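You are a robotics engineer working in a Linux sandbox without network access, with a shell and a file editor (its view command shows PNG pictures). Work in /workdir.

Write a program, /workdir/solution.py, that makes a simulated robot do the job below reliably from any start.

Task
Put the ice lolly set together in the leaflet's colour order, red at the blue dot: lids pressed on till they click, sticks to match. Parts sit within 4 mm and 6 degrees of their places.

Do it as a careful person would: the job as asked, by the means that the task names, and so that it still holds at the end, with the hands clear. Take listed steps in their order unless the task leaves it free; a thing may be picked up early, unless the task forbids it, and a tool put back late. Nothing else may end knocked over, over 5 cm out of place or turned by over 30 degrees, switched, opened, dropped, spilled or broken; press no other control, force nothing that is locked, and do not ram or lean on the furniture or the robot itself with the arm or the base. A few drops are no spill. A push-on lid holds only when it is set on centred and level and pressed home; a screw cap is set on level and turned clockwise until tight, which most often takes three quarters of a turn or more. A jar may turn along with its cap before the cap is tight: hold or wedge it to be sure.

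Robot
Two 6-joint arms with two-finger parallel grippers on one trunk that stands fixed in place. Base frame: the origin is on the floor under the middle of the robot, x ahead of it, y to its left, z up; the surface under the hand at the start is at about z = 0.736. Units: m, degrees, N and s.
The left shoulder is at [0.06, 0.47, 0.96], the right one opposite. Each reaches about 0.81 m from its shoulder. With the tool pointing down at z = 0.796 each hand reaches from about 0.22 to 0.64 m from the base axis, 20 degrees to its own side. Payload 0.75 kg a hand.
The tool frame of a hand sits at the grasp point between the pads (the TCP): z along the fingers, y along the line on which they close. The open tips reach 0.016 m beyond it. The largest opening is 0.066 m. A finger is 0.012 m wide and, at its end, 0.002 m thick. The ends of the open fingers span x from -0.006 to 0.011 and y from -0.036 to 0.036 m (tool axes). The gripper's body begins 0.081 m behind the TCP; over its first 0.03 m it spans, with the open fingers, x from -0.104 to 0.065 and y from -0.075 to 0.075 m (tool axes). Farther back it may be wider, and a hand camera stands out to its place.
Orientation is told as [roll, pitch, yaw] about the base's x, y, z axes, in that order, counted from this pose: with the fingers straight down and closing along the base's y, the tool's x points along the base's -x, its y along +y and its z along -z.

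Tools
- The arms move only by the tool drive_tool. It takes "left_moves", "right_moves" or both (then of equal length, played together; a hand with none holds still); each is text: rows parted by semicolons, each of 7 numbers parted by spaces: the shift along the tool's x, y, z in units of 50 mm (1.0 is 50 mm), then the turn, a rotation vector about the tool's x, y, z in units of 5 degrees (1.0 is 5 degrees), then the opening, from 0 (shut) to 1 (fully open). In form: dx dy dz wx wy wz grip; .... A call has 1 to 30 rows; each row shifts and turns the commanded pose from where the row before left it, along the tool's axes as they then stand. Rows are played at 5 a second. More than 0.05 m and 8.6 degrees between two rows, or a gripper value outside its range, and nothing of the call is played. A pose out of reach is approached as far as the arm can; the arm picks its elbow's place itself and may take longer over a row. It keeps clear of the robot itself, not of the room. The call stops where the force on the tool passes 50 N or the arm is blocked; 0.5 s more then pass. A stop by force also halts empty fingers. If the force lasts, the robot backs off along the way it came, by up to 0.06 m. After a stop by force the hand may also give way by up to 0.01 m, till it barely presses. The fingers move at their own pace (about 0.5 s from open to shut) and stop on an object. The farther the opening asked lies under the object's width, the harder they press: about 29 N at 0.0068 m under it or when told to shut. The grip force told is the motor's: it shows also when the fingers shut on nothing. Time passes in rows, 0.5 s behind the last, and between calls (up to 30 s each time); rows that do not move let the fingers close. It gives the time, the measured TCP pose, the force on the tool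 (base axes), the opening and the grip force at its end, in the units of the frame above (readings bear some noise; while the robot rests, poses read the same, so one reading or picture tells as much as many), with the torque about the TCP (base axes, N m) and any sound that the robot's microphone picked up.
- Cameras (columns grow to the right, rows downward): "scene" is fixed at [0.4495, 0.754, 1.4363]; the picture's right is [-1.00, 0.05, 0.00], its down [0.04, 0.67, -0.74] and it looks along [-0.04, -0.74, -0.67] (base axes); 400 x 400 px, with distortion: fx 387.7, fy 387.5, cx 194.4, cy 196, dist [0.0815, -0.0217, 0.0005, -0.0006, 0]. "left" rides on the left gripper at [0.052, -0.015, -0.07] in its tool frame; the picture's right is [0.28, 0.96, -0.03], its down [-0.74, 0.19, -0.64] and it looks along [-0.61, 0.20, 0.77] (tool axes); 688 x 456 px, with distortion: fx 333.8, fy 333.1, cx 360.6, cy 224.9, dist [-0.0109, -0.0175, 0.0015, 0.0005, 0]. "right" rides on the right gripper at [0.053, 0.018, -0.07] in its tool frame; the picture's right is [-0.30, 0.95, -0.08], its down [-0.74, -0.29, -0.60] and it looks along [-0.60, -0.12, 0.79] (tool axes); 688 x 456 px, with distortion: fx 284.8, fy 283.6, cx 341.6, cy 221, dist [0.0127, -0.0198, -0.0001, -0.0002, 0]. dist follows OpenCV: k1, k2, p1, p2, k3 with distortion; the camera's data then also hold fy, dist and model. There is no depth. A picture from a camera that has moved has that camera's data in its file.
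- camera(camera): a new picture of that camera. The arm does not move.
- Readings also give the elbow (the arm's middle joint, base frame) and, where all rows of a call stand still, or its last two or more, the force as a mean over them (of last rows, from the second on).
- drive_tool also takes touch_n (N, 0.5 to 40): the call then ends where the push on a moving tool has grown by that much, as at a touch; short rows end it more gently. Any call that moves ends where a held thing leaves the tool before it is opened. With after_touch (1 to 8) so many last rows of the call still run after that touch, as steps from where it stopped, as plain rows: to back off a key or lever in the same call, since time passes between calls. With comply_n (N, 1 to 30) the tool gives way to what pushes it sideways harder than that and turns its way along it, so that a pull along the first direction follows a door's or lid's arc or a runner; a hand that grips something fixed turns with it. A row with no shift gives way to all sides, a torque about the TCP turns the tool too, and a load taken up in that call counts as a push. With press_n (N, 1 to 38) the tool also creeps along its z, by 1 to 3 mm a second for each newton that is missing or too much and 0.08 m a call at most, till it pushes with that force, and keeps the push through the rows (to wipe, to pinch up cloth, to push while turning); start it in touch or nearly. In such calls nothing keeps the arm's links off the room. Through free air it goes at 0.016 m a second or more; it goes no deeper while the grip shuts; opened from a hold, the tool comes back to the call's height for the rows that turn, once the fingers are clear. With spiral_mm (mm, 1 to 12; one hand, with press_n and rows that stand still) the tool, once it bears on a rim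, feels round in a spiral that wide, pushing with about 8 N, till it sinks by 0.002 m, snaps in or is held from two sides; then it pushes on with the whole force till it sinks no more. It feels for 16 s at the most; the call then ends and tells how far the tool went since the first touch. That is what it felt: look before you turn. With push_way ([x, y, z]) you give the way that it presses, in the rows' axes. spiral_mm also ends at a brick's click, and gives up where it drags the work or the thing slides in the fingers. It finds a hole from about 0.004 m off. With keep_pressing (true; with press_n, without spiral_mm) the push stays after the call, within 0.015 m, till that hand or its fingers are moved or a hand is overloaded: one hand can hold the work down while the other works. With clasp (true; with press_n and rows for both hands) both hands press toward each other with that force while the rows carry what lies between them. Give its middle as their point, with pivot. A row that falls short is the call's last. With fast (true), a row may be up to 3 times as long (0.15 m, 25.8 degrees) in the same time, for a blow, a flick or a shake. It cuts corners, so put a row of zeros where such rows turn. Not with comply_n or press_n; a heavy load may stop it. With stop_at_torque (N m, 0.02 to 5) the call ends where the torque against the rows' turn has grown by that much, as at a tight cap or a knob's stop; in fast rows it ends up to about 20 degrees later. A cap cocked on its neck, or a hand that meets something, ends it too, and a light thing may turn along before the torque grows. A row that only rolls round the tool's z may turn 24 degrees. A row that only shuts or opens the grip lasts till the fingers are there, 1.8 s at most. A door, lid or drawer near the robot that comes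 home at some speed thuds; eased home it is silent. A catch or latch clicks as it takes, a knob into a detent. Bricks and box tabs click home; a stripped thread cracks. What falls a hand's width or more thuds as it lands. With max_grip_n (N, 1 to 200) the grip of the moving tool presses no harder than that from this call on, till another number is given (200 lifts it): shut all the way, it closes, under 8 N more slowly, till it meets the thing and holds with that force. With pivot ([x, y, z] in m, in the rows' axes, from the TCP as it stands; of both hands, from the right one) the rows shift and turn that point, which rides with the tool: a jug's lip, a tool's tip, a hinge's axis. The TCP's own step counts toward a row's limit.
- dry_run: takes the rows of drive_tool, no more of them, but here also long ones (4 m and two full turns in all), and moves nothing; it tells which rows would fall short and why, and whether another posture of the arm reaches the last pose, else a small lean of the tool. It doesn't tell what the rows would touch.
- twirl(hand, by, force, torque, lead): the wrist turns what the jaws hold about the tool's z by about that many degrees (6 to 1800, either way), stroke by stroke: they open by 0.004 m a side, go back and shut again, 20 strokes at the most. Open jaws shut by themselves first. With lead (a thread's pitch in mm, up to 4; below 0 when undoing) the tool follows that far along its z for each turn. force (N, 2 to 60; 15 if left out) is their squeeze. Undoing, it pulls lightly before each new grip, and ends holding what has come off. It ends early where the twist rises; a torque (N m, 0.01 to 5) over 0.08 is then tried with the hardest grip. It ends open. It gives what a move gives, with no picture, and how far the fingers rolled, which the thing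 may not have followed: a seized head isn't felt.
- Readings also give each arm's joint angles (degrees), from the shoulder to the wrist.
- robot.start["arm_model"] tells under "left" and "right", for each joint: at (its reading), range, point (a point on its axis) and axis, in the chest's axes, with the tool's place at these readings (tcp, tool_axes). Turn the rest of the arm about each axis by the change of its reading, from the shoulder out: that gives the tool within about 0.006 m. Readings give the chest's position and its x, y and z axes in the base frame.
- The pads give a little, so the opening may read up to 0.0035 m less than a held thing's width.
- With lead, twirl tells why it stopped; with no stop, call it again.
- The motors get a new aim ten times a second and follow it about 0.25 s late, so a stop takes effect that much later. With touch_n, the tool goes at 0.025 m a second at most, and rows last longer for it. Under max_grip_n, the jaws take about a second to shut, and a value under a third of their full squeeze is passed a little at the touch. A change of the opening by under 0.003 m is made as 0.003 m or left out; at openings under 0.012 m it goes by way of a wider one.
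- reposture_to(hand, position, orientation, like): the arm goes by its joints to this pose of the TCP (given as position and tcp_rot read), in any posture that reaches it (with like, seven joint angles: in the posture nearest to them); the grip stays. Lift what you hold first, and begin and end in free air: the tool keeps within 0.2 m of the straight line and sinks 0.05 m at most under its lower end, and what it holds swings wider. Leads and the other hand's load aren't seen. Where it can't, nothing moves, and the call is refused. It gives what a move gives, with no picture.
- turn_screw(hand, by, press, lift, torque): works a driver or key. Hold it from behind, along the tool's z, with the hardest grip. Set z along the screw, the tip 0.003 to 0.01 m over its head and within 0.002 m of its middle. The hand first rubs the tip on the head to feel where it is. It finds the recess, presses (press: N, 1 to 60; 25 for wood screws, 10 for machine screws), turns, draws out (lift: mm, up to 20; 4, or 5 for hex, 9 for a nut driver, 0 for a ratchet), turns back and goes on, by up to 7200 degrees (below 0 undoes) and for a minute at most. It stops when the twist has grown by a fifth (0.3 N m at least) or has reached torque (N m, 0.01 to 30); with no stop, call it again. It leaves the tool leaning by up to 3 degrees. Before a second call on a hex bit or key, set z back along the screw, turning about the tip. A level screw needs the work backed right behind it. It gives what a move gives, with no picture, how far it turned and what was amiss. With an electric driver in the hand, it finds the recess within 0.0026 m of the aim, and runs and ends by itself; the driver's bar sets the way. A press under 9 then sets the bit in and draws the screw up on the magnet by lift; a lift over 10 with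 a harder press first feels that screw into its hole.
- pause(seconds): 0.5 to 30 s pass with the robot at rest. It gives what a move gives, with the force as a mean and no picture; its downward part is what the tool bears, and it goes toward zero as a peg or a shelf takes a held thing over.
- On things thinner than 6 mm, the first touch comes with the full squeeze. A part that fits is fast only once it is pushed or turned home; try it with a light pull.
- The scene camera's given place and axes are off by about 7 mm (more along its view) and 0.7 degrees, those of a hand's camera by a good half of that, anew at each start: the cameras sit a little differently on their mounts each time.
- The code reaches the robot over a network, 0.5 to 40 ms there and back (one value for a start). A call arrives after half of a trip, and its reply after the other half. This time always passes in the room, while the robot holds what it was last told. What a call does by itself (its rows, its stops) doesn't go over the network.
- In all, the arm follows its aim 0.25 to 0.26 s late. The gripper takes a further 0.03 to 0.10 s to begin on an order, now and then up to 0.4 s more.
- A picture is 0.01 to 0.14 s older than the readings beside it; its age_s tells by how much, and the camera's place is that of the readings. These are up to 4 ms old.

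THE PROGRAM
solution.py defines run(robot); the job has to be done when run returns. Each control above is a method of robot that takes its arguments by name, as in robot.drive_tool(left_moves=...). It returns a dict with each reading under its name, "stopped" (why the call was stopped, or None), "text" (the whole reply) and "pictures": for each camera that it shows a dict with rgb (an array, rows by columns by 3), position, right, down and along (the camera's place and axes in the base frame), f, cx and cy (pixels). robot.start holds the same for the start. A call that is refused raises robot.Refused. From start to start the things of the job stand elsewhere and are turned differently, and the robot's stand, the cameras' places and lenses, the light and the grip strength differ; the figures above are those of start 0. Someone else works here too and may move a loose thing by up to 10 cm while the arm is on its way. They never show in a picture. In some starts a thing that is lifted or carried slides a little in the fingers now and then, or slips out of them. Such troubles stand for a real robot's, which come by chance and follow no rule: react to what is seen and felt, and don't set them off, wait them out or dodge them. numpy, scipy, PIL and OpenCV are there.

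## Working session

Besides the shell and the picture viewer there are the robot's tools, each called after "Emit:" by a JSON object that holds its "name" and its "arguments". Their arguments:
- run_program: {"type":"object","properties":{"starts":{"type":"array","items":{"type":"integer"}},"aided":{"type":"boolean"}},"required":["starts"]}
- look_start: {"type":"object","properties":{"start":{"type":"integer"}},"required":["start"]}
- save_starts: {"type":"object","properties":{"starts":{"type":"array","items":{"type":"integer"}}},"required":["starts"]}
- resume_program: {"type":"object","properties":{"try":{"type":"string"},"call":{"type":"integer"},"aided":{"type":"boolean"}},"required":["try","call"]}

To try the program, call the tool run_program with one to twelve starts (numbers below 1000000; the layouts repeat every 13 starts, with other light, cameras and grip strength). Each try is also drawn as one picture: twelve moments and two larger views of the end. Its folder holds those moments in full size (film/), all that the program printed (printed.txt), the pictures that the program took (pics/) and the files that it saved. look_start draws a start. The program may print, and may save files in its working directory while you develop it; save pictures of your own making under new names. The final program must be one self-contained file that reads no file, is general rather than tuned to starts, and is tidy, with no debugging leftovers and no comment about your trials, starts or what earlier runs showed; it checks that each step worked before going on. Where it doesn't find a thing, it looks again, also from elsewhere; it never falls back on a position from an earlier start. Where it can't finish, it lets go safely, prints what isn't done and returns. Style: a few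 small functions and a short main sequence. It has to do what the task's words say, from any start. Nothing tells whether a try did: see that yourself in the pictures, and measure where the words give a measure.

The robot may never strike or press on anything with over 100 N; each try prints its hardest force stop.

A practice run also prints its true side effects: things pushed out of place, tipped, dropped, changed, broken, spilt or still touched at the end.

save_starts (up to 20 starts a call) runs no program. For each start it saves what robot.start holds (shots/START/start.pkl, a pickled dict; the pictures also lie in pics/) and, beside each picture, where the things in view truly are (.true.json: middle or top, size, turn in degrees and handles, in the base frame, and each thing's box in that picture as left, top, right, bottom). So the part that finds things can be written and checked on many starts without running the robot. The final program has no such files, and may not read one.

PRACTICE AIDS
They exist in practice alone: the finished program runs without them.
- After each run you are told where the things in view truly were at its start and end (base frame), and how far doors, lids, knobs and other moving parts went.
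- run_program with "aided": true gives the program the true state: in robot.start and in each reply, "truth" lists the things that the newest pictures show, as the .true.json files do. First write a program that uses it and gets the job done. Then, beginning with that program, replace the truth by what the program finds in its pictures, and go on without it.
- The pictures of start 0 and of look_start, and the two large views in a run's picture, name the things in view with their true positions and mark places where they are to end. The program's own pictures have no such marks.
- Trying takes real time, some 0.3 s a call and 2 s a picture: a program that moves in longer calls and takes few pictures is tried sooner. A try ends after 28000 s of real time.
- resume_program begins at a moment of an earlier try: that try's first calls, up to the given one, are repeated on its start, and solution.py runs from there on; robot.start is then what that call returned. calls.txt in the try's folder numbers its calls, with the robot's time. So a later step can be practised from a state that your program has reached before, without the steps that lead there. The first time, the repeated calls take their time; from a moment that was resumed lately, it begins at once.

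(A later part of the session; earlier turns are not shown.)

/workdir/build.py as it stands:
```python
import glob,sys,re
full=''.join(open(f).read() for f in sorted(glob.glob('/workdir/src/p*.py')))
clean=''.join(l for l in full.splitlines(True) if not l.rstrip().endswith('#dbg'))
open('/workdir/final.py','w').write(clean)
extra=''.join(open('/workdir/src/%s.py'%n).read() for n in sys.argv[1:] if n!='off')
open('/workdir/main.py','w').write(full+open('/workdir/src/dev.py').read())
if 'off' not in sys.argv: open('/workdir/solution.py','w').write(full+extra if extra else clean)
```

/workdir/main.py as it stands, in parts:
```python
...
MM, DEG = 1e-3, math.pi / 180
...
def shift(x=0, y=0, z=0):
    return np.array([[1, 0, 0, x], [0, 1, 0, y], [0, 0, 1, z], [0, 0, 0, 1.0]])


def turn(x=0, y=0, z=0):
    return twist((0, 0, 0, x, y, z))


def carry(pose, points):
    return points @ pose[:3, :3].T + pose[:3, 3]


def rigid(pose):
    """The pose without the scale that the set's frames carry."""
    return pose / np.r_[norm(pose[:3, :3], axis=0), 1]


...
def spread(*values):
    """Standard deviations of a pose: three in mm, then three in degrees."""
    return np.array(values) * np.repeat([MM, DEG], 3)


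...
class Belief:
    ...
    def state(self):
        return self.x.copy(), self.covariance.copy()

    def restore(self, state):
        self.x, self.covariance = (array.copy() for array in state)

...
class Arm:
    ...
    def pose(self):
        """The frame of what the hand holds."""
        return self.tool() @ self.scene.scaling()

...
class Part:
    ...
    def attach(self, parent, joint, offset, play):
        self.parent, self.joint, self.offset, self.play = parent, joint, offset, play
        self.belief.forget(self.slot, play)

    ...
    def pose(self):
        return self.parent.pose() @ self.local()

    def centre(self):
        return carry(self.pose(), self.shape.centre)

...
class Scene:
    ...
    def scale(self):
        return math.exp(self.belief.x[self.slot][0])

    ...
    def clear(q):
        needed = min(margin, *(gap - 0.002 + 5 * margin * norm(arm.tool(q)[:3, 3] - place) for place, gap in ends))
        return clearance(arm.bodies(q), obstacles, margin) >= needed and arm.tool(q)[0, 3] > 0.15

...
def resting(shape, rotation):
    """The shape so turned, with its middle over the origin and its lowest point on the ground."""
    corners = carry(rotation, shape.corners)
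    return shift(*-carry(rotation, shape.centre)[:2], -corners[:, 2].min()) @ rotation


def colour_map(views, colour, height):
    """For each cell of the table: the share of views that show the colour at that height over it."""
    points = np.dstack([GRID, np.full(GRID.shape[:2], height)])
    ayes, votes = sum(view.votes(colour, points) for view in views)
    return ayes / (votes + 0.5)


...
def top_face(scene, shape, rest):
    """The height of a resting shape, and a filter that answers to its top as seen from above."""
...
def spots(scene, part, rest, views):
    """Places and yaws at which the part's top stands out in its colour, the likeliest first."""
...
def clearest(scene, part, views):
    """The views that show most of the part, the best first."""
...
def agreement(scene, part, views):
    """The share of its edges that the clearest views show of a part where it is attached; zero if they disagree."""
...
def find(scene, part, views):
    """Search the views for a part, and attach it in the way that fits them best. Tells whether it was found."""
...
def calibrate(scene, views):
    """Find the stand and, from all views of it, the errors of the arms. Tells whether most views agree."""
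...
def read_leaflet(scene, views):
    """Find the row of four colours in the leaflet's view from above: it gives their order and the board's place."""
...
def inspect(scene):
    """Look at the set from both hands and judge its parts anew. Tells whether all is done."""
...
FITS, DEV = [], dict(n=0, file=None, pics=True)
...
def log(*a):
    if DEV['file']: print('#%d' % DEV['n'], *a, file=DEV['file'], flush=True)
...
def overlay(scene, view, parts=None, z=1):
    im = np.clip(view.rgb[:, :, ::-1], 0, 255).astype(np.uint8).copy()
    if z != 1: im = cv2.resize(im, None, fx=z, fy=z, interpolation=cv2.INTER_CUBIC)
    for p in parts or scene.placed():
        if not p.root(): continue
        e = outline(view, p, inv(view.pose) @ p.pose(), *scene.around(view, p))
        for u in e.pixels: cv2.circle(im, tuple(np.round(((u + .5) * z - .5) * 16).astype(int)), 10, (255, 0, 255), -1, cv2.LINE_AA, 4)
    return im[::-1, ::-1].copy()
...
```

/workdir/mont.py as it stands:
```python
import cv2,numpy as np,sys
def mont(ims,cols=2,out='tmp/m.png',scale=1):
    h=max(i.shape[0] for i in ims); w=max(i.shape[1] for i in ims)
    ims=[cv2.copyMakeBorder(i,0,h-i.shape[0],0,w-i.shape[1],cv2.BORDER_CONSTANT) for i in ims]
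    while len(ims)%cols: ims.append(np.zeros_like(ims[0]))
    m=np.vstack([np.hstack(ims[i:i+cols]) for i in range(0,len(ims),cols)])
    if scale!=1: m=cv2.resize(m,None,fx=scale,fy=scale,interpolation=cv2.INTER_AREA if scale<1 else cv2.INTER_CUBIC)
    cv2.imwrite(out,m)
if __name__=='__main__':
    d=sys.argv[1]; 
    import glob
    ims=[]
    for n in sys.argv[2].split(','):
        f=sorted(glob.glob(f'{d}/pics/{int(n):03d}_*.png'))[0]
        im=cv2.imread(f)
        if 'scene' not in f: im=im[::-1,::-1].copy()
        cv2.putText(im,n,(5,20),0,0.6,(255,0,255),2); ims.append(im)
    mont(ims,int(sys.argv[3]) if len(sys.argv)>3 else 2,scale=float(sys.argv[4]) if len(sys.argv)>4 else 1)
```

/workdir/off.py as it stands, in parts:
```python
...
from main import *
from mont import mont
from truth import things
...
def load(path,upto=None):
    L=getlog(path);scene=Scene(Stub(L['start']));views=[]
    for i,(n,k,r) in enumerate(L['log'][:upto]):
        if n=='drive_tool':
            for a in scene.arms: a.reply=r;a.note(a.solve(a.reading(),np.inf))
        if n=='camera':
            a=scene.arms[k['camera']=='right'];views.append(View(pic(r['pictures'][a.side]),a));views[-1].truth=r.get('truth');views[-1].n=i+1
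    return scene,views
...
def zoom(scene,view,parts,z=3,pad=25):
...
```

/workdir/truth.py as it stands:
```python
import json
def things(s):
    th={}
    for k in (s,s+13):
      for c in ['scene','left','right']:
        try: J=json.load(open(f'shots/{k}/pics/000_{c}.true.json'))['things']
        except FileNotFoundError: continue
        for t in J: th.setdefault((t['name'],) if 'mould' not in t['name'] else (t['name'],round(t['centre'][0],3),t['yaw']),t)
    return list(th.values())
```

```bash
cd /workdir && cat > t21.py <<'E'
from off import *
ims=[]
for run in sys.argv[1:]:
    upto=int([l for l in open('runs/%s/log.txt'%run) if 'explore' in l][0].split()[0][1:])
    scene,views=load(run,upto);DEV['file']=io.StringIO()
    print(run,calibrate(scene,views),read_leaflet(scene,views))
    print('leaflet',carry(scene.leaflet[1],scene.leaflet[0].corners)[:4]*1000)
    for p in scene.parts[1:6]:
        ok=find(scene,p,views);FITS.clear()
        if ok:
            print(p,p.centre()/MM,DEV['share'])
            if rigid(p.pose())[2,2]<.9:
                for v in clearest(scene,p,views)[:3]:
                    ims.append(overlay(scene,v,[p]))
cv2.imwrite('tmp/m.png',np.vstack([np.hstack((ims+[ims[0]*0]*3)[i:i+2]) for i in range(0,len(ims),2)]))
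E
python3 t21.py 019_start147 019_start141
```

```text
019_start147 True True
leaflet [[897.60 -73.86 735.16]
 [883.20 307.74 735.16]
 [683.35 300.20 735.16]
 [697.75 -81.40 735.16]]
wood holder [561.60  93.29 753.07] 0.8484230495292447
white mould [779.06 -73.89 758.30] 0.8490394239881764
white mould [661.08  73.92 776.61] 0.8200876087370264
white mould [538.64 260.45 774.99] 0.8313014992564665
white mould [628.11 296.47 774.76] 0.7832374787877925
019_start141 True True
leaflet [[ 935.06 -100.02  752.17]
 [ 909.86  342.78  752.17]
 [ 710.19  331.42  752.17]
 [ 735.39 -111.38  752.17]]
wood holder [579.99 108.41 771.81] 0.9275074331989221
white mould [574.34 268.18 797.57] 0.7306838293762064
```

View /workdir/tmp/m.png

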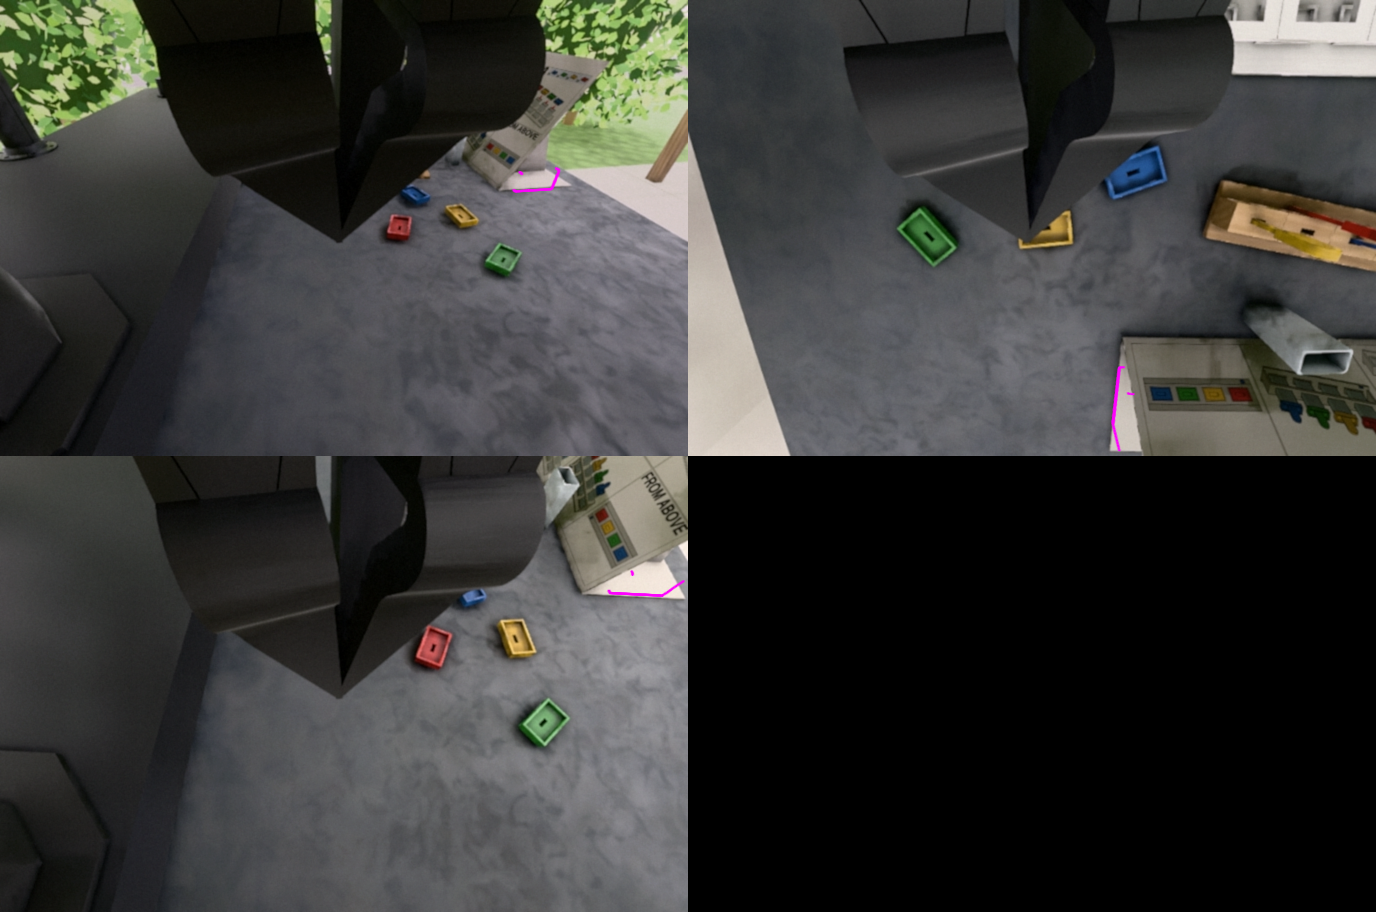

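```bash
cd /workdir && cat > t22.py <<'E'
from off import *
run=sys.argv[1];n=int(run.split('start')[1])
upto=int([l for l in open('runs/%s/log.txt'%run) if 'explore' in l][0].split()[0][1:])
scene,views=load(run,upto);DEV['file']=io.StringIO()
print(run,calibrate(scene,views),read_leaflet(scene,views));find(scene,scene.holder,views)
p=scene.moulds[0]
rest=resting(p.shape,np.eye(4))
print([(np.round(s*scene.scale()*1000),round(y/DEG)) for s,y in spots(scene,p,rest,views)][::3])
top,face=top_face(scene,p.shape,rest)
share=colour_map(views,'white',carry(scene.pose(),np.array([0,0,top-.001]))[2])
ims=[cv2.cvtColor(cv2.resize(np.uint8(np.clip(share[::-1,::-1]*255,0,255)),None,fx=2,fy=2),cv2.COLOR_GRAY2BGR)]
for t in things(n%13):
    if 'mould' in t['name']:
        st=scene.belief.state()
        p.attach(scene,shift(*np.array(t['centre'][:2])/scene.scale()),turn(z=t['yaw']*DEG),spread(10,10,.3,.1,.1,7));FITS.clear()
        a=agreement(scene,p,views);print(t['centre'],t['yaw'],a,p.centre()/MM,[(v.n,f and round(f.quality,2)) for v,_,f,m in FITS])
        for v in clearest(scene,p,views)[:4]: ims.append(zoom(scene,v,[p],2))
        scene.belief.restore(st)
mont(ims,'tmp/m.png') if 0 else None
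import mont as M,inspect;print(inspect.getsource(M))
mont(ims)
E
python3 t22.py 019_start141
```

```text
019_start141 True True
[(array([655.00, 170.00]), 0), (array([638.00, 232.00]), 105), (array([572.00, 267.00]), 90), (array([ 848.00, -303.00]), 0), (array([675.00, 237.00]), 15), (array([170.00, 107.00]), 90)]
[0.362, 0.354, 0.795] 22.0 0.8472890833028939 [360.35 356.39 796.15] [(30, np.float64(0.78)), (13, np.float64(0.83)), (7, np.float64(0.92)), (43, np.float64(0.86))]
[0.575, 0.265, 0.795] 86.0 0.7315984046194691 [574.70 268.31 797.04] [(27, np.float64(0.89)), (20, np.float64(0.88)), (40, np.float64(0.77)), (4, np.float64(0.39))]
[0.66, 0.167, 0.795] -180.0 0 [662.12 168.70 797.60] [(15, np.float64(0.8)), (25, np.float64(0.68)), (20, np.float64(0.45)), (34, np.float64(0.11))]
[0.643, 0.23, 0.795] -75.0 0 [643.00 230.00 797.92] [(20, np.float64(0.49)), (15, np.float64(0.66))]
import cv2,numpy as np,sys
def mont(ims,cols=2,out='tmp/m.png',scale=1):
    h=max(i.shape[0] for i in ims); w=max(i.shape[1] for i in ims)
    ims=[cv2.copyMakeBorder(i,0,h-i.shape[0],0,w-i.shape[1],cv2.BORDER_CONSTANT) for i in ims]
    while len(ims)%cols: ims.append(np.zeros_like(ims[0]))
    m=np.vstack([np.hstack(ims[i:i+cols]) for i in range(0,len(ims),cols)])
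    if scale!=1: m=cv2.resize(m,None,fx=scale,fy=scale,interpolation=cv2.INTER_AREA if scale<1 else cv2.INTER_CUBIC)
    cv2.imwrite(out,m)
if __name__=='__main__':
    d=sys.argv[1]; 
    import glob
    ims=[]
    for n in sys.argv[2].split(','):
        f=sorted(glob.glob(f'{d}/pics/{int(n):03d}_*.png'))[0]
        im=cv2.imread(f)
        if 'scene' not in f: im=im[::-1,::-1].copy()
        cv2.putText(im,n,(5,20),0,0.6,(255,0,255),2); ims.append(im)
    mont(ims,int(sys.argv[3]) if len(sys.argv)>3 else 2,scale=float(sys.argv[4]) if len(sys.argv)>4 else 1)
```

View /workdir/tmp/m.png

```text
read_image /workdir/tmp/m.png failed: ret.returncode=1, ret.stderr=b'convert: the picture is 1936x4896 pixels; each side may be at most 4096\n'
```

```bash
cd /workdir && cat >> mont.py <<'E'
def tiles(ims,cols=4,w=340,h=260,out='tmp/m.png'):
    mont([cv2.resize(i,None,fx=min(w/i.shape[1],h/i.shape[0]),fy=min(w/i.shape[1],h/i.shape[0]),interpolation=cv2.INTER_AREA) for i in ims],cols,out)
E
sed -i 's/from mont import mont/from mont import mont,tiles/' off.py
sed -i '/^mont(ims,/d;/^import mont as M/d;s/^mont(ims)/cv2.imwrite("tmp\/map.png",ims[0]);tiles(ims[1:])/' t22.py; python3 t22.py 019_start141 | tail -4
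```

```text
[0.362, 0.354, 0.795] 22.0 0.8472890833028939 [360.35 356.39 796.15] [(30, np.float64(0.78)), (13, np.float64(0.83)), (7, np.float64(0.92)), (43, np.float64(0.86))]
[0.575, 0.265, 0.795] 86.0 0.7315984046194691 [574.70 268.31 797.04] [(27, np.float64(0.89)), (20, np.float64(0.88)), (40, np.float64(0.77)), (4, np.float64(0.39))]
[0.66, 0.167, 0.795] -180.0 0 [662.12 168.70 797.60] [(15, np.float64(0.8)), (25, np.float64(0.68)), (20, np.float64(0.45)), (34, np.float64(0.11))]
[0.643, 0.23, 0.795] -75.0 0 [643.00 230.00 797.92] [(20, np.float64(0.49)), (15, np.float64(0.66))]
```

View /workdir/tmp/m.png

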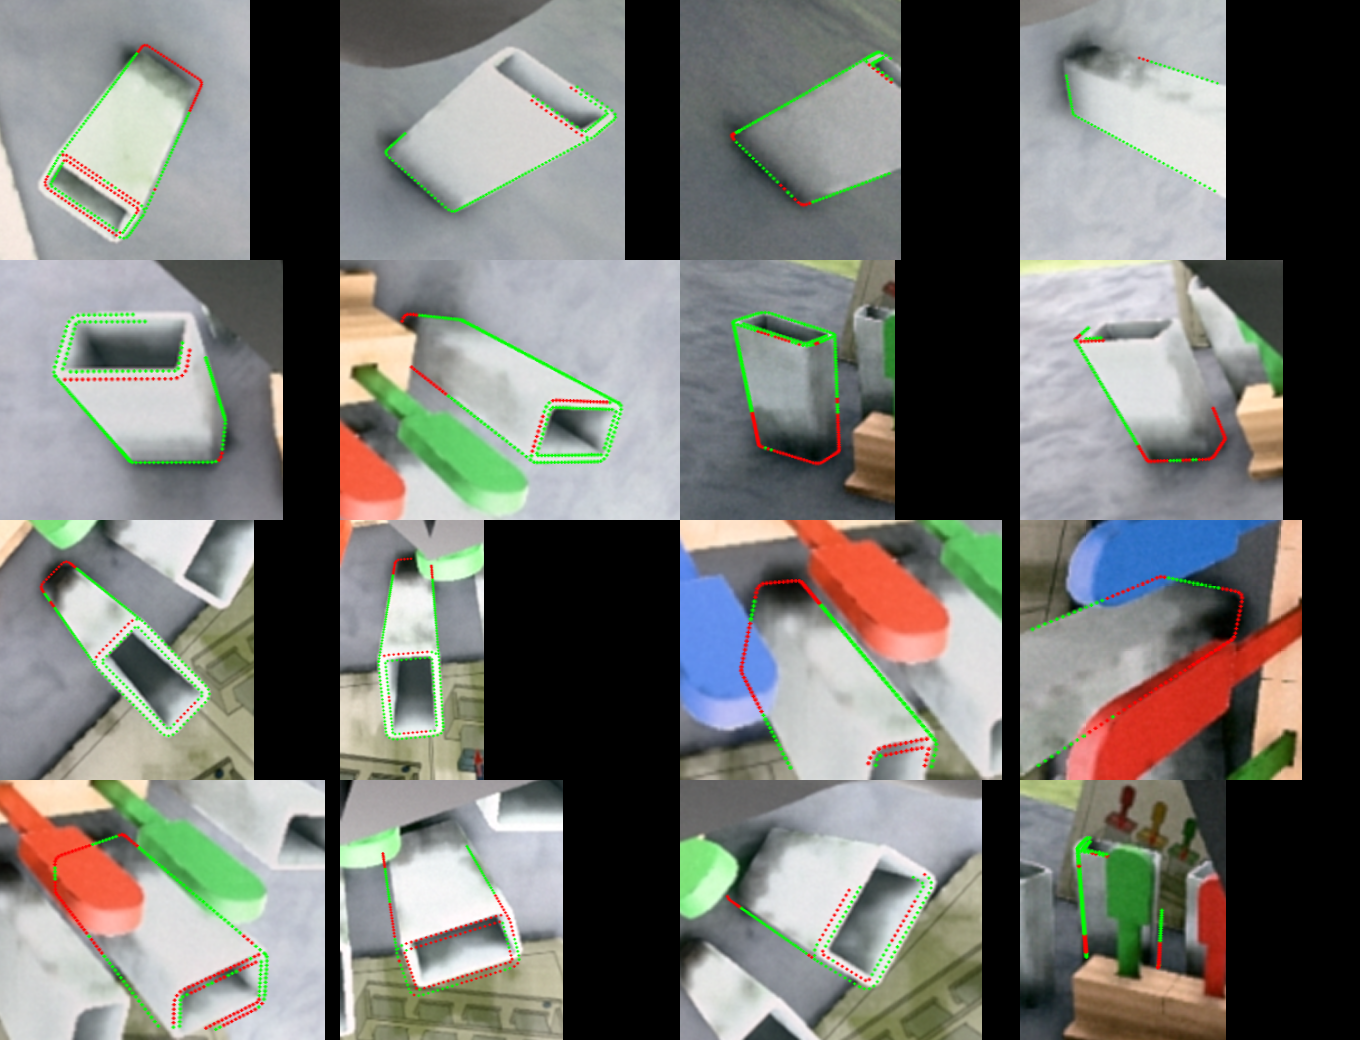

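View /workdir/tmp/map.png

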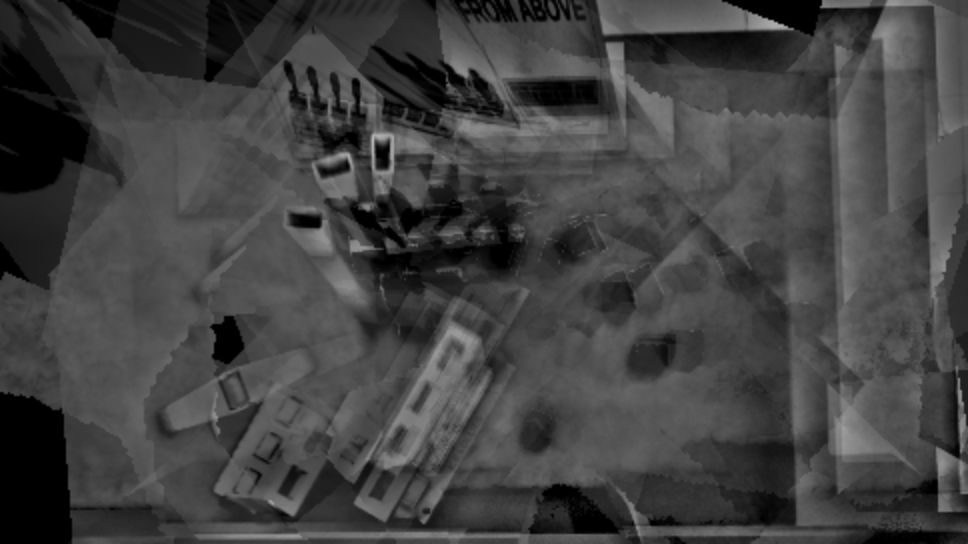

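```bash
cd /workdir && grep -n "MOVE\|TROUBLE\|SEARCH\|TEXT\|found\|gone" runs/019_start132/log.txt | tail -n +28 | cut -c1-220 | head -70
```

```text
473:#457 MOVE blue lid rs-4 0
518:#495   TEXT ['heard: snap']
525:#500 MOVE yellow stick le+52 0
605:#568 MOVE red stick le+36 0
660:#612 MOVE green stick le+28 0
754:#694 MOVE blue stick le+60 0
768:#710 TROUBLE the wood holder is not to be seen
779:#731   TEXT ['stopped in row 1 (left hand): the force on the tool passed its limit at 51 N (the readings are from after the stop); the commanded pose is now the measured one']
780:#731 TROUBLE the left arm is not where it should be
783:#743   TEXT ['stopped in row 1 (left hand): the force on the tool passed its limit at 71 N (the readings are from after the stop); the commanded pose is now the measured one']
784:#743 TROUBLE the left arm is not where it should be
786:#750   TEXT ['stopped in row 1 (left hand): the force on the tool passed its limit at 59 N (the readings are from after the stop); the commanded pose is now the measured one']
788:#753 SEARCH blue stick 0.12
789:#762  found blue stick on table [270.69 250.17 742.42] [-0.01  1.00 -0.00] 0.89
790:#762 MOVE blue stick le+84 0
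815:#790 MOVE blue stick re-68 0
832:#810 TROUBLE the blue lid is not to be seen
837:#824   TEXT ['stopped in row 1 (right hand): the force on the tool passed its limit at 50 N (the readings are from after the stop); the commanded pose is now the measured one']
839:#825 SEARCH white stand 0.12
840:#845  found wood holder on table [624.40  75.79 757.36] [-0.00 -0.00  1.00] 0.83
841:#845  found blue stick on table [435.87  45.32 741.02] [0.03 1.00 0.04] 0.91
842:#845 SEARCH white stand 0.22
843:#869  found white stand on table [415.02 100.64 763.02] [-0.00  0.00  1.00] 0.75
845:#869 SEARCH white stand inf
846:#908  found white stand on table [415.08 100.47 763.14] [-0.00  0.00  1.00] 0.74
848:#908 TROUBLE the white stand was not found
850:#913 SEARCH white stand 0.12
851:#929  found white stand on table [415.43 100.32 763.45] [-0.00  0.00  1.00] 0.73
853:#929 TROUBLE there is no way to bring the blue stick to its place
855:#932 TROUBLE there is no way to bring the blue stick to its place
881:#945 TROUBLE there is no way to bring the blue stick to its place
883:#947 TROUBLE there is no way to bring the blue stick to its place
909:#961 TROUBLE there is no way to bring the blue stick to its place
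911:#963 TROUBLE there is no way to bring the blue stick to its place
```

```bash
cd /workdir && sed -n 754,840p runs/019_start132/log.txt | cut -c1-200; cat ov.py rd.py
```

```text
#694 MOVE blue stick le+60 0
#698   pic 698 l holder:0.97/5/58 holder:0.97/0/58 stick:0.95/15/104 stick:0.98/5/111
#698    settle [0.35 1.12 0.39] [-0.03 -0.01  0.19  0.00  0.00 -0.00]
#700   pic 700 l holder:0.99/0/53 holder:0.99/0/53 stick:1.00/0/107 stick:1.00/1/101
#700    settle [0.62 0.85 0.96] [ 0.04 -0.19  0.55  1.26 -0.00 -1.30]
#701    settle [-0.28 -0.42  1.58] [ 0.02 -0.33  0.41  0.00 -0.00  0.00]
#702    settle [0.60 0.32 0.21] [ 0.11 -0.10  0.11 -0.00 -0.00  0.00]
#702  at grasp [ 0.45 -0.39 -0.39 -0.16 -0.09  0.08]
#703  width 0.0238 0.02442755967043277
#705   pic 705 l stick:0.93/0/82 stick:0.93/0/81
#705  in hand [-0.02 -0.09  0.35  0.49 -1.16 -0.76]
#708  observer at 0.26, cos 0.39
#710   pic 709 l holder:- holder:- stick:0.96/3/82 stick:0.98/0/83
#710   pic 710 r holder:0.26/2/130 holder:0.29/1/121 stick:0.74/10/121 stick:0.82/6/127
#710 TROUBLE the wood holder is not to be seen
#720 CHECKPOINT cpu 124 [160.96 232.00] [964.20 488.00]
#722    settle [ 9.47 15.93 -6.39] [ 2.55  0.01  1.67  0.00 -1.91  0.82]
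#723    settle [ 9.14 15.80 -6.16] [ 2.28  0.41  1.12  0.00 -0.00  0.00]
#724    settle [ 9.10 15.68 -6.24] [ 2.10  0.78  0.65  0.00 -0.00 -0.00]
#725    settle [ 9.13 15.38 -6.14] [ 2.04  0.91  0.42  0.00  0.00 -0.00]
#726    settle [ 9.12 15.37 -6.03] [ 2.02  0.88  0.46  0.00  0.00 -0.00]
#727    settle [ 9.12 15.27 -6.03] [ 2.02  0.89  0.43  0.00  0.00 -0.00]
#728    settle [ 9.12 15.27 -6.03] [ 2.02  0.89  0.43  0.00  0.00 -0.00]
#729    settle [ 8.94 15.19 -5.83] [2.01 0.90 0.36 0.00 0.00 0.00]
#730    settle [ 9.04 15.19 -5.83] [2.02 0.90 0.35 0.00 0.00 0.00]
#731   TEXT ['stopped in row 1 (left hand): the force on the tool passed its limit at 51 N (the readings are from after the stop); the commanded pose is now the measured one']
#731 TROUBLE the left arm is not where it should be
#741 CHECKPOINT cpu 172 [160.96 232.00] [1029.39  509.00]
#742    settle [-1.16 -0.36 -5.77] [ 0.07 -0.06  1.23  0.00 -2.59  1.76]
#743   TEXT ['stopped in row 1 (left hand): the force on the tool passed its limit at 71 N (the readings are from after the stop); the commanded pose is now the measured one']
#743 TROUBLE the left arm is not where it should be
#749    settle [ 1.10 38.56 -6.41] [ 2.92 -1.29  5.70  3.07 -2.58 -0.00]
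#750   TEXT ['stopped in row 1 (left hand): the force on the tool passed its limit at 59 N (the readings are from after the stop); the commanded pose is now the measured one']
#753 CHECKPOINT cpu 218 [160.96 232.00] [1086.02  521.00]
#753 SEARCH blue stick 0.12
#762  found blue stick on table [270.69 250.17 742.42] [-0.01  1.00 -0.00] 0.89
#762 MOVE blue stick le+84 0
#766   pic 766 l stick:0.97/1/111 stick:0.98/0/109
#766    settle [ 0.94 -5.65 -0.54] [-0.87  0.19 -0.31  0.00 -0.87 -1.03]
#767    settle [-0.89 -1.45  2.42] [-0.65 -0.47  0.14  0.00 -0.00 -0.00]
#769   pic 769 l stick:0.99/0/105 stick:0.99/0/118
#769    settle [-0.16 -0.82 -0.06] [-0.23 -0.02  0.03  0.00 -0.00 -0.00]
#770    settle [ 0.27 -0.08 -0.29] [ 0.06 -0.04  0.15 -0.00 -0.00 -0.00]
#770  at grasp [ 0.26 -0.17 -0.26 -0.04  0.26  0.26]
#771  width 0.0234 0.024424353608424935
#773   pic 773 l stick:1.00/0/80 stick:1.00/0/80
#773  in hand [-0.64  0.21  0.49  0.02  0.59 -0.13]
#774    settle [-2.63 31.66 -6.87] [ 1.85 -2.33  6.77  0.00 -3.55  1.04]
#775    settle [ 0.93  6.34 -6.43] [ 0.50  0.82  0.26  0.00  0.00 -0.00]
#776    settle [ 1.29  6.35 -5.42] [ 0.48  0.83 -0.02  0.00  0.00 -0.00]
#777    settle [ 0.44  6.57 -4.81] [ 0.39  0.78 -0.06  0.00  0.00 -0.00]
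#778    settle [ 0.26  6.46 -4.71] [ 0.33  0.80 -0.14  0.00  0.00 -0.00]
#779    settle [ 0.17  6.42 -4.38] [ 0.21  0.76 -0.12  0.00  0.00 -0.00]
#780    settle [ 0.09  6.41 -4.26] [ 0.14  0.76 -0.15  0.00  0.00 -0.00]
#781    settle [ 0.09  6.31 -4.16] [ 0.13  0.75 -0.17  0.00  0.00 -0.00]
#782    settle [-0.09  6.41 -3.85] [ 0.09  0.73 -0.20  0.00  0.00 -0.00]
#783    settle [-0.09  6.31 -3.75] [ 0.08  0.73 -0.23  0.00  0.00 -0.00]
#784    settle [-0.43  5.60 -3.14] [-0.08  0.82 -0.57  0.00  1.88 -0.00]
#785    settle [-0.03  4.75 -4.32] [-0.09  0.83 -0.29  0.00  0.00 -0.00]
#790   pic 790 l stick:1.00/12/185 stick:1.00/3/185
#790 CHECKPOINT cpu 250 [165.46 239.00] [1176.13  551.00]
#790 MOVE blue stick re-68 0
#795   pic 795 r stick:0.95/3/177 stick:0.95/0/175
#795    settle [5.28 2.09 0.78] [-0.39  1.14 -2.62 -0.00  2.11  0.00]
#796    settle [1.66 2.86 7.31] [ 0.02 -0.61 -0.08 -0.00 -0.00  0.00]
#797    settle [0.64 1.34 4.48] [ 0.07 -0.61  0.46 -0.00 -0.00  0.00]
#798    settle [0.44 1.03 3.67] [ 0.06 -0.60  0.60 -0.00 -0.00  0.00]
#800   pic 800 r stick:0.95/0/176 stick:0.96/0/176
#800    settle [-0.81  0.73  0.31] [ 0.08 -0.05  0.09  0.00 -0.00 -0.00]
#801    settle [-0.85 -1.09 -0.59] [ 0.00 -0.22  0.58  0.00 -0.00 -0.00]
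#802    settle [-0.30  0.20  1.17] [ 0.04  0.04 -0.38 -0.00  0.00  0.00]
#802  at grasp [ 0.61 -0.35  1.00  0.05 -0.21  0.07]
#803  width 0.0234 0.024423581916227753
#805   pic 805 r stick:0.99/0/138 stick:0.99/0/138
#805  in hand [ 0.67 -0.13  1.11 -0.45  0.02  0.33]
#808  observer at 0.21, cos 0.26
#810   pic 809 r stand:0.01/0/70 stand:- mould:- mould:- lid:0.01/10/145 lid:0.01/5/149 stick:0.76/3/139 stick:0.77/0/139
#810   pic 810 l stand:0.15/4/119 stand:0.52/23/150 mould:- mould:- lid:0.14/8/248 lid:0.14/8/247 stick:1.00/1/123 stick:1.00/0/102
#810 TROUBLE the blue lid is not to be seen
#820    settle [  9.48   7.49 -27.92] [-0.29  6.59 -8.31 -0.00  5.72 -2.22]
#821    settle [ -1.38 -11.24 -25.83] [-0.27  2.33  0.19 -1.08  0.00 -2.30]
#822    settle [ -0.97 -10.96 -25.14] [-0.20  2.22  0.34 -1.57  0.00 -2.01]
#823    settle [ -0.95 -10.47 -24.94] [-0.19  2.19  0.42 -1.51 -0.00 -1.97]
#824   TEXT ['stopped in row 1 (right hand): the force on the tool passed its limit at 50 N (the readings are from after the stop); the commanded pose is now the measured one']
#825 CHECKPOINT cpu 252 [168.67 244.00] [1255.17  581.00]
#825 SEARCH white stand 0.12
#845  found wood holder on table [624.40  75.79 757.36] [-0.00 -0.00  1.00] 0.83
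import sys,cv2
from mont import mont
ims=[]
for n in sys.argv[2].split(','):
    im=cv2.imread('runs/%s/o%04d.jpg'%(sys.argv[1],int(n)));cv2.putText(im,n,(5,20),0,0.6,(255,255,0),2);ims.append(im)
mont(ims,int(sys.argv[3]) if len(sys.argv)>3 else 2,scale=float(sys.argv[4]) if len(sys.argv)>4 else 1)
import sys,pickle,numpy as np
np.set_printoptions(suppress=True,precision=1)
L=pickle.load(open('runs/%s/log.pkl'%sys.argv[1],'rb'))['log']
for i in range(int(sys.argv[2])-1,int(sys.argv[3])):
    n,k,r=L[i]
    if n=='drive_tool':
        s=[x for x in k if x.endswith('moves')][0][:-6]
        print(i+1,s[0],k[s+'_moves'].count(';')+1,np.array(r[s+'_position'])*1000,r[s+'_tcp_rot'],r[s+'_force'],r[s+'_width'],r[s+'_finger_force'],k[s+'_moves'].split()[-1])
```

```bash
cd /workdir && python3 ov.py 019_start132 709,710,773,790,809,810; python3 rd.py 019_start132 719 732;  python3 rd.py 019_start132 741 752; python3 rd.py 019_start132 772 790
```

```text
719 r 5 [576.1  11.8 925.9] [-53.1, -27.5, 142.8] [2.3, 1.5, -1.3] 0.0637 0.1 0.96515
720 r 5 [575.9  12.  938.4] [-52.6, -27.5, 142.7] [1.6, 0.4, -1.8] 0.0637 0.0 0.96515
721 l 30 [327.1 142.8 846.8] [12.3, 22.2, -116.7] [-0.4, 1.2, 1.2] 0.0238 33.1 0.00000
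722 l 4 [309.  175.9 753.4] [-0.4, 29.7, -122.6] [-1.3, 1.0, 11.0] 0.0238 33.0 0.00000
723 l 1 [309.4 176.  753.2] [-0.4, 28.9, -123.2] [-5.2, -6.2, 23.9] 0.0238 33.4 0.00000
724 l 1 [309.5 176.1 753.3] [-0.1, 28.3, -123.1] [-8.3, -8.4, 21.6] 0.0238 32.4 0.00000
725 l 1 [309.5 176.4 753.2] [0.0, 28.1, -123.1] [-8.5, -12.2, 27.5] 0.0238 33.2 0.00000
726 l 1 [309.5 176.4 753.1] [0.0, 28.1, -123.0] [-10.4, -13.7, 28.1] 0.0238 32.6 0.00000
727 l 1 [309.5 176.5 753.1] [0.0, 28.1, -123.0] [-9.1, -15.3, 33.2] 0.0238 32.8 0.00000
728 l 1 [309.5 176.5 753.1] [0.0, 28.1, -123.0] [-8.0, -16.6, 34.8] 0.0238 33.0 0.00000
729 l 1 [309.7 176.6 752.9] [0.1, 28.1, -123.0] [-9.4, -21.1, 42.6] 0.0238 33.1 0.00000
730 l 1 [309.6 176.6 752.9] [0.1, 28.1, -123.0] [-9.9, -19.9, 42.8] 0.0238 33.3 0.00000
731 l 1 [309.  176.2 753.6] [0.2, 28.2, -123.0] [-0.2, 0.1, 4.8] 0.0238 32.7 0.00000
732 l 3 [309.  176.2 753.6] [0.2, 28.2, -123.0] [-0.9, 1.4, 4.5] 0.0238 33.2 0.00000
741 r 5 [572.9  10.8 971. ] [-48.8, -28.0, 141.7] [-3.5, -2.1, -1.0] 0.0637 0.1 0.96515
742 l 16 [319.3 192.  752.8] [-0.8, 30.5, -119.3] [-8.9, 4.7, 49.1] 0.0238 33.0 0.00000
743 l 1 [318.6 191.6 753.1] [-0.9, 31.0, -121.0] [-0.2, -0.6, 5.0] 0.0238 33.2 0.00000
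744 l 3 [318.7 191.7 753.1] [-0.9, 30.9, -120.7] [0.2, -0.9, 5.4] 0.0238 32.7 0.00000
745 l 5 [311.6 197.8 753.4] [-3.2, 31.2, -121.7] [4.8, -7.7, 0.5] 0.0238 32.9 0.00000
746 l 5 [303.9 205.3 754.2] [-6.0, 31.7, -122.9] [4.0, -7.6, 0.4] 0.0238 33.4 0.00000
747 l 4 [295.6 213.8 754.8] [-8.8, 32.0, -123.7] [2.4, -7.5, 0.5] 0.0238 33.2 0.00000
748 l 5 [286.2 223.  755.5] [-11.9, 32.3, -124.6] [1.9, -5.2, -1.0] 0.0238 32.6 0.00000
749 l 15 [293.5 206.9 756.3] [-4.5, 28.5, -52.7] [-4.9, -14.7, 43.5] 0.0238 32.4 0.00000
750 l 1 [292.6 208.  757.3] [-4.3, 28.0, -52.4] [-2.4, 2.6, 0.7] 0.0238 32.7 0.00000
751 l 3 [293.5 207.5 758.2] [-4.3, 28.1, -52.4] [-3.5, 3.8, 0.8] 0.0339 0.0 0.51212
752 r 3 [573.4  10.8 971.5] [-48.9, -28.0, 141.7] [-0.2, -0.6, -0.5] 0.0637 0.0 0.96515
772 l 6 [290.4 219.1 797.2] [-2.0, 6.5, -49.9] [-0.5, 0.8, -3.6] 0.0234 32.6 0.00000
774 l 21 [260.7 104.2 764.3] [-1.2, 5.2, -87.4] [-2.3, 3.7, 9.7] 0.0234 32.9 0.00000
775 l 1 [257.2 129.5 763.8] [-1.3, 4.9, -87.3] [1.2, -4.2, 3.5] 0.0234 33.2 0.00000
776 l 1 [256.9 129.5 762.8] [-1.3, 4.6, -87.4] [-1.0, -1.9, 16.2] 0.0234 33.2 0.00000
777 l 1 [257.8 129.3 762.2] [-1.2, 4.4, -87.5] [-1.3, -1.8, 17.6] 0.0234 32.9 0.00000
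778 l 1 [258.  129.4 762.1] [-1.2, 4.3, -87.5] [-1.5, -4.3, 20.1] 0.0234 32.9 0.00000
779 l 1 [258.1 129.4 761.8] [-1.4, 4.2, -87.5] [-1.7, -4.4, 20.6] 0.0234 33.1 0.00000
780 l 1 [258.2 129.4 761.7] [-1.5, 4.1, -87.6] [-0.9, -7.4, 24.8] 0.0234 33.1 0.00000
781 l 1 [258.2 129.5 761.6] [-1.5, 4.1, -87.6] [-1.2, -7.9, 27.2] 0.0234 33.3 0.00000
782 l 1 [258.4 129.4 761.3] [-1.5, 4.0, -87.6] [-1.2, -9.0, 29.7] 0.0234 32.7 0.00000
783 l 1 [258.4 129.5 761.2] [-1.5, 4.0, -87.6] [-0.7, -9.8, 32.9] 0.0234 32.9 0.00000
784 l 1 [258.8 130.2 760.6] [-1.5, 3.7, -87.6] [-1.7, -9.4, 33.2] 0.0234 33.1 0.00000
785 l 1 [258.3 131.  761.8] [-1.8, 4.2, -87.7] [-7.0, -1.2, 31.0] 0.0234 32.9 0.00000
786 l 1 [258.9 131.4 761.8] [-1.9, 4.2, -87.9] [-1.8, -9.6, 36.2] 0.0234 33.5 0.00000
787 l 1 [258.9 131.4 761.7] [-1.8, 4.1, -87.9] [-3.1, -6.7, 37.8] 0.0234 33.2 0.00000
788 l 3 [259.  131.5 761.7] [-1.8, 4.1, -87.9] [-3.1, -6.6, 39.0] 0.0514 0.1 0.77879
789 l 6 [258.8 156.5 779.2] [-4.7, 8.8, -86.2] [1.2, -1.5, -2.5] 0.0514 0.0 0.77879
```

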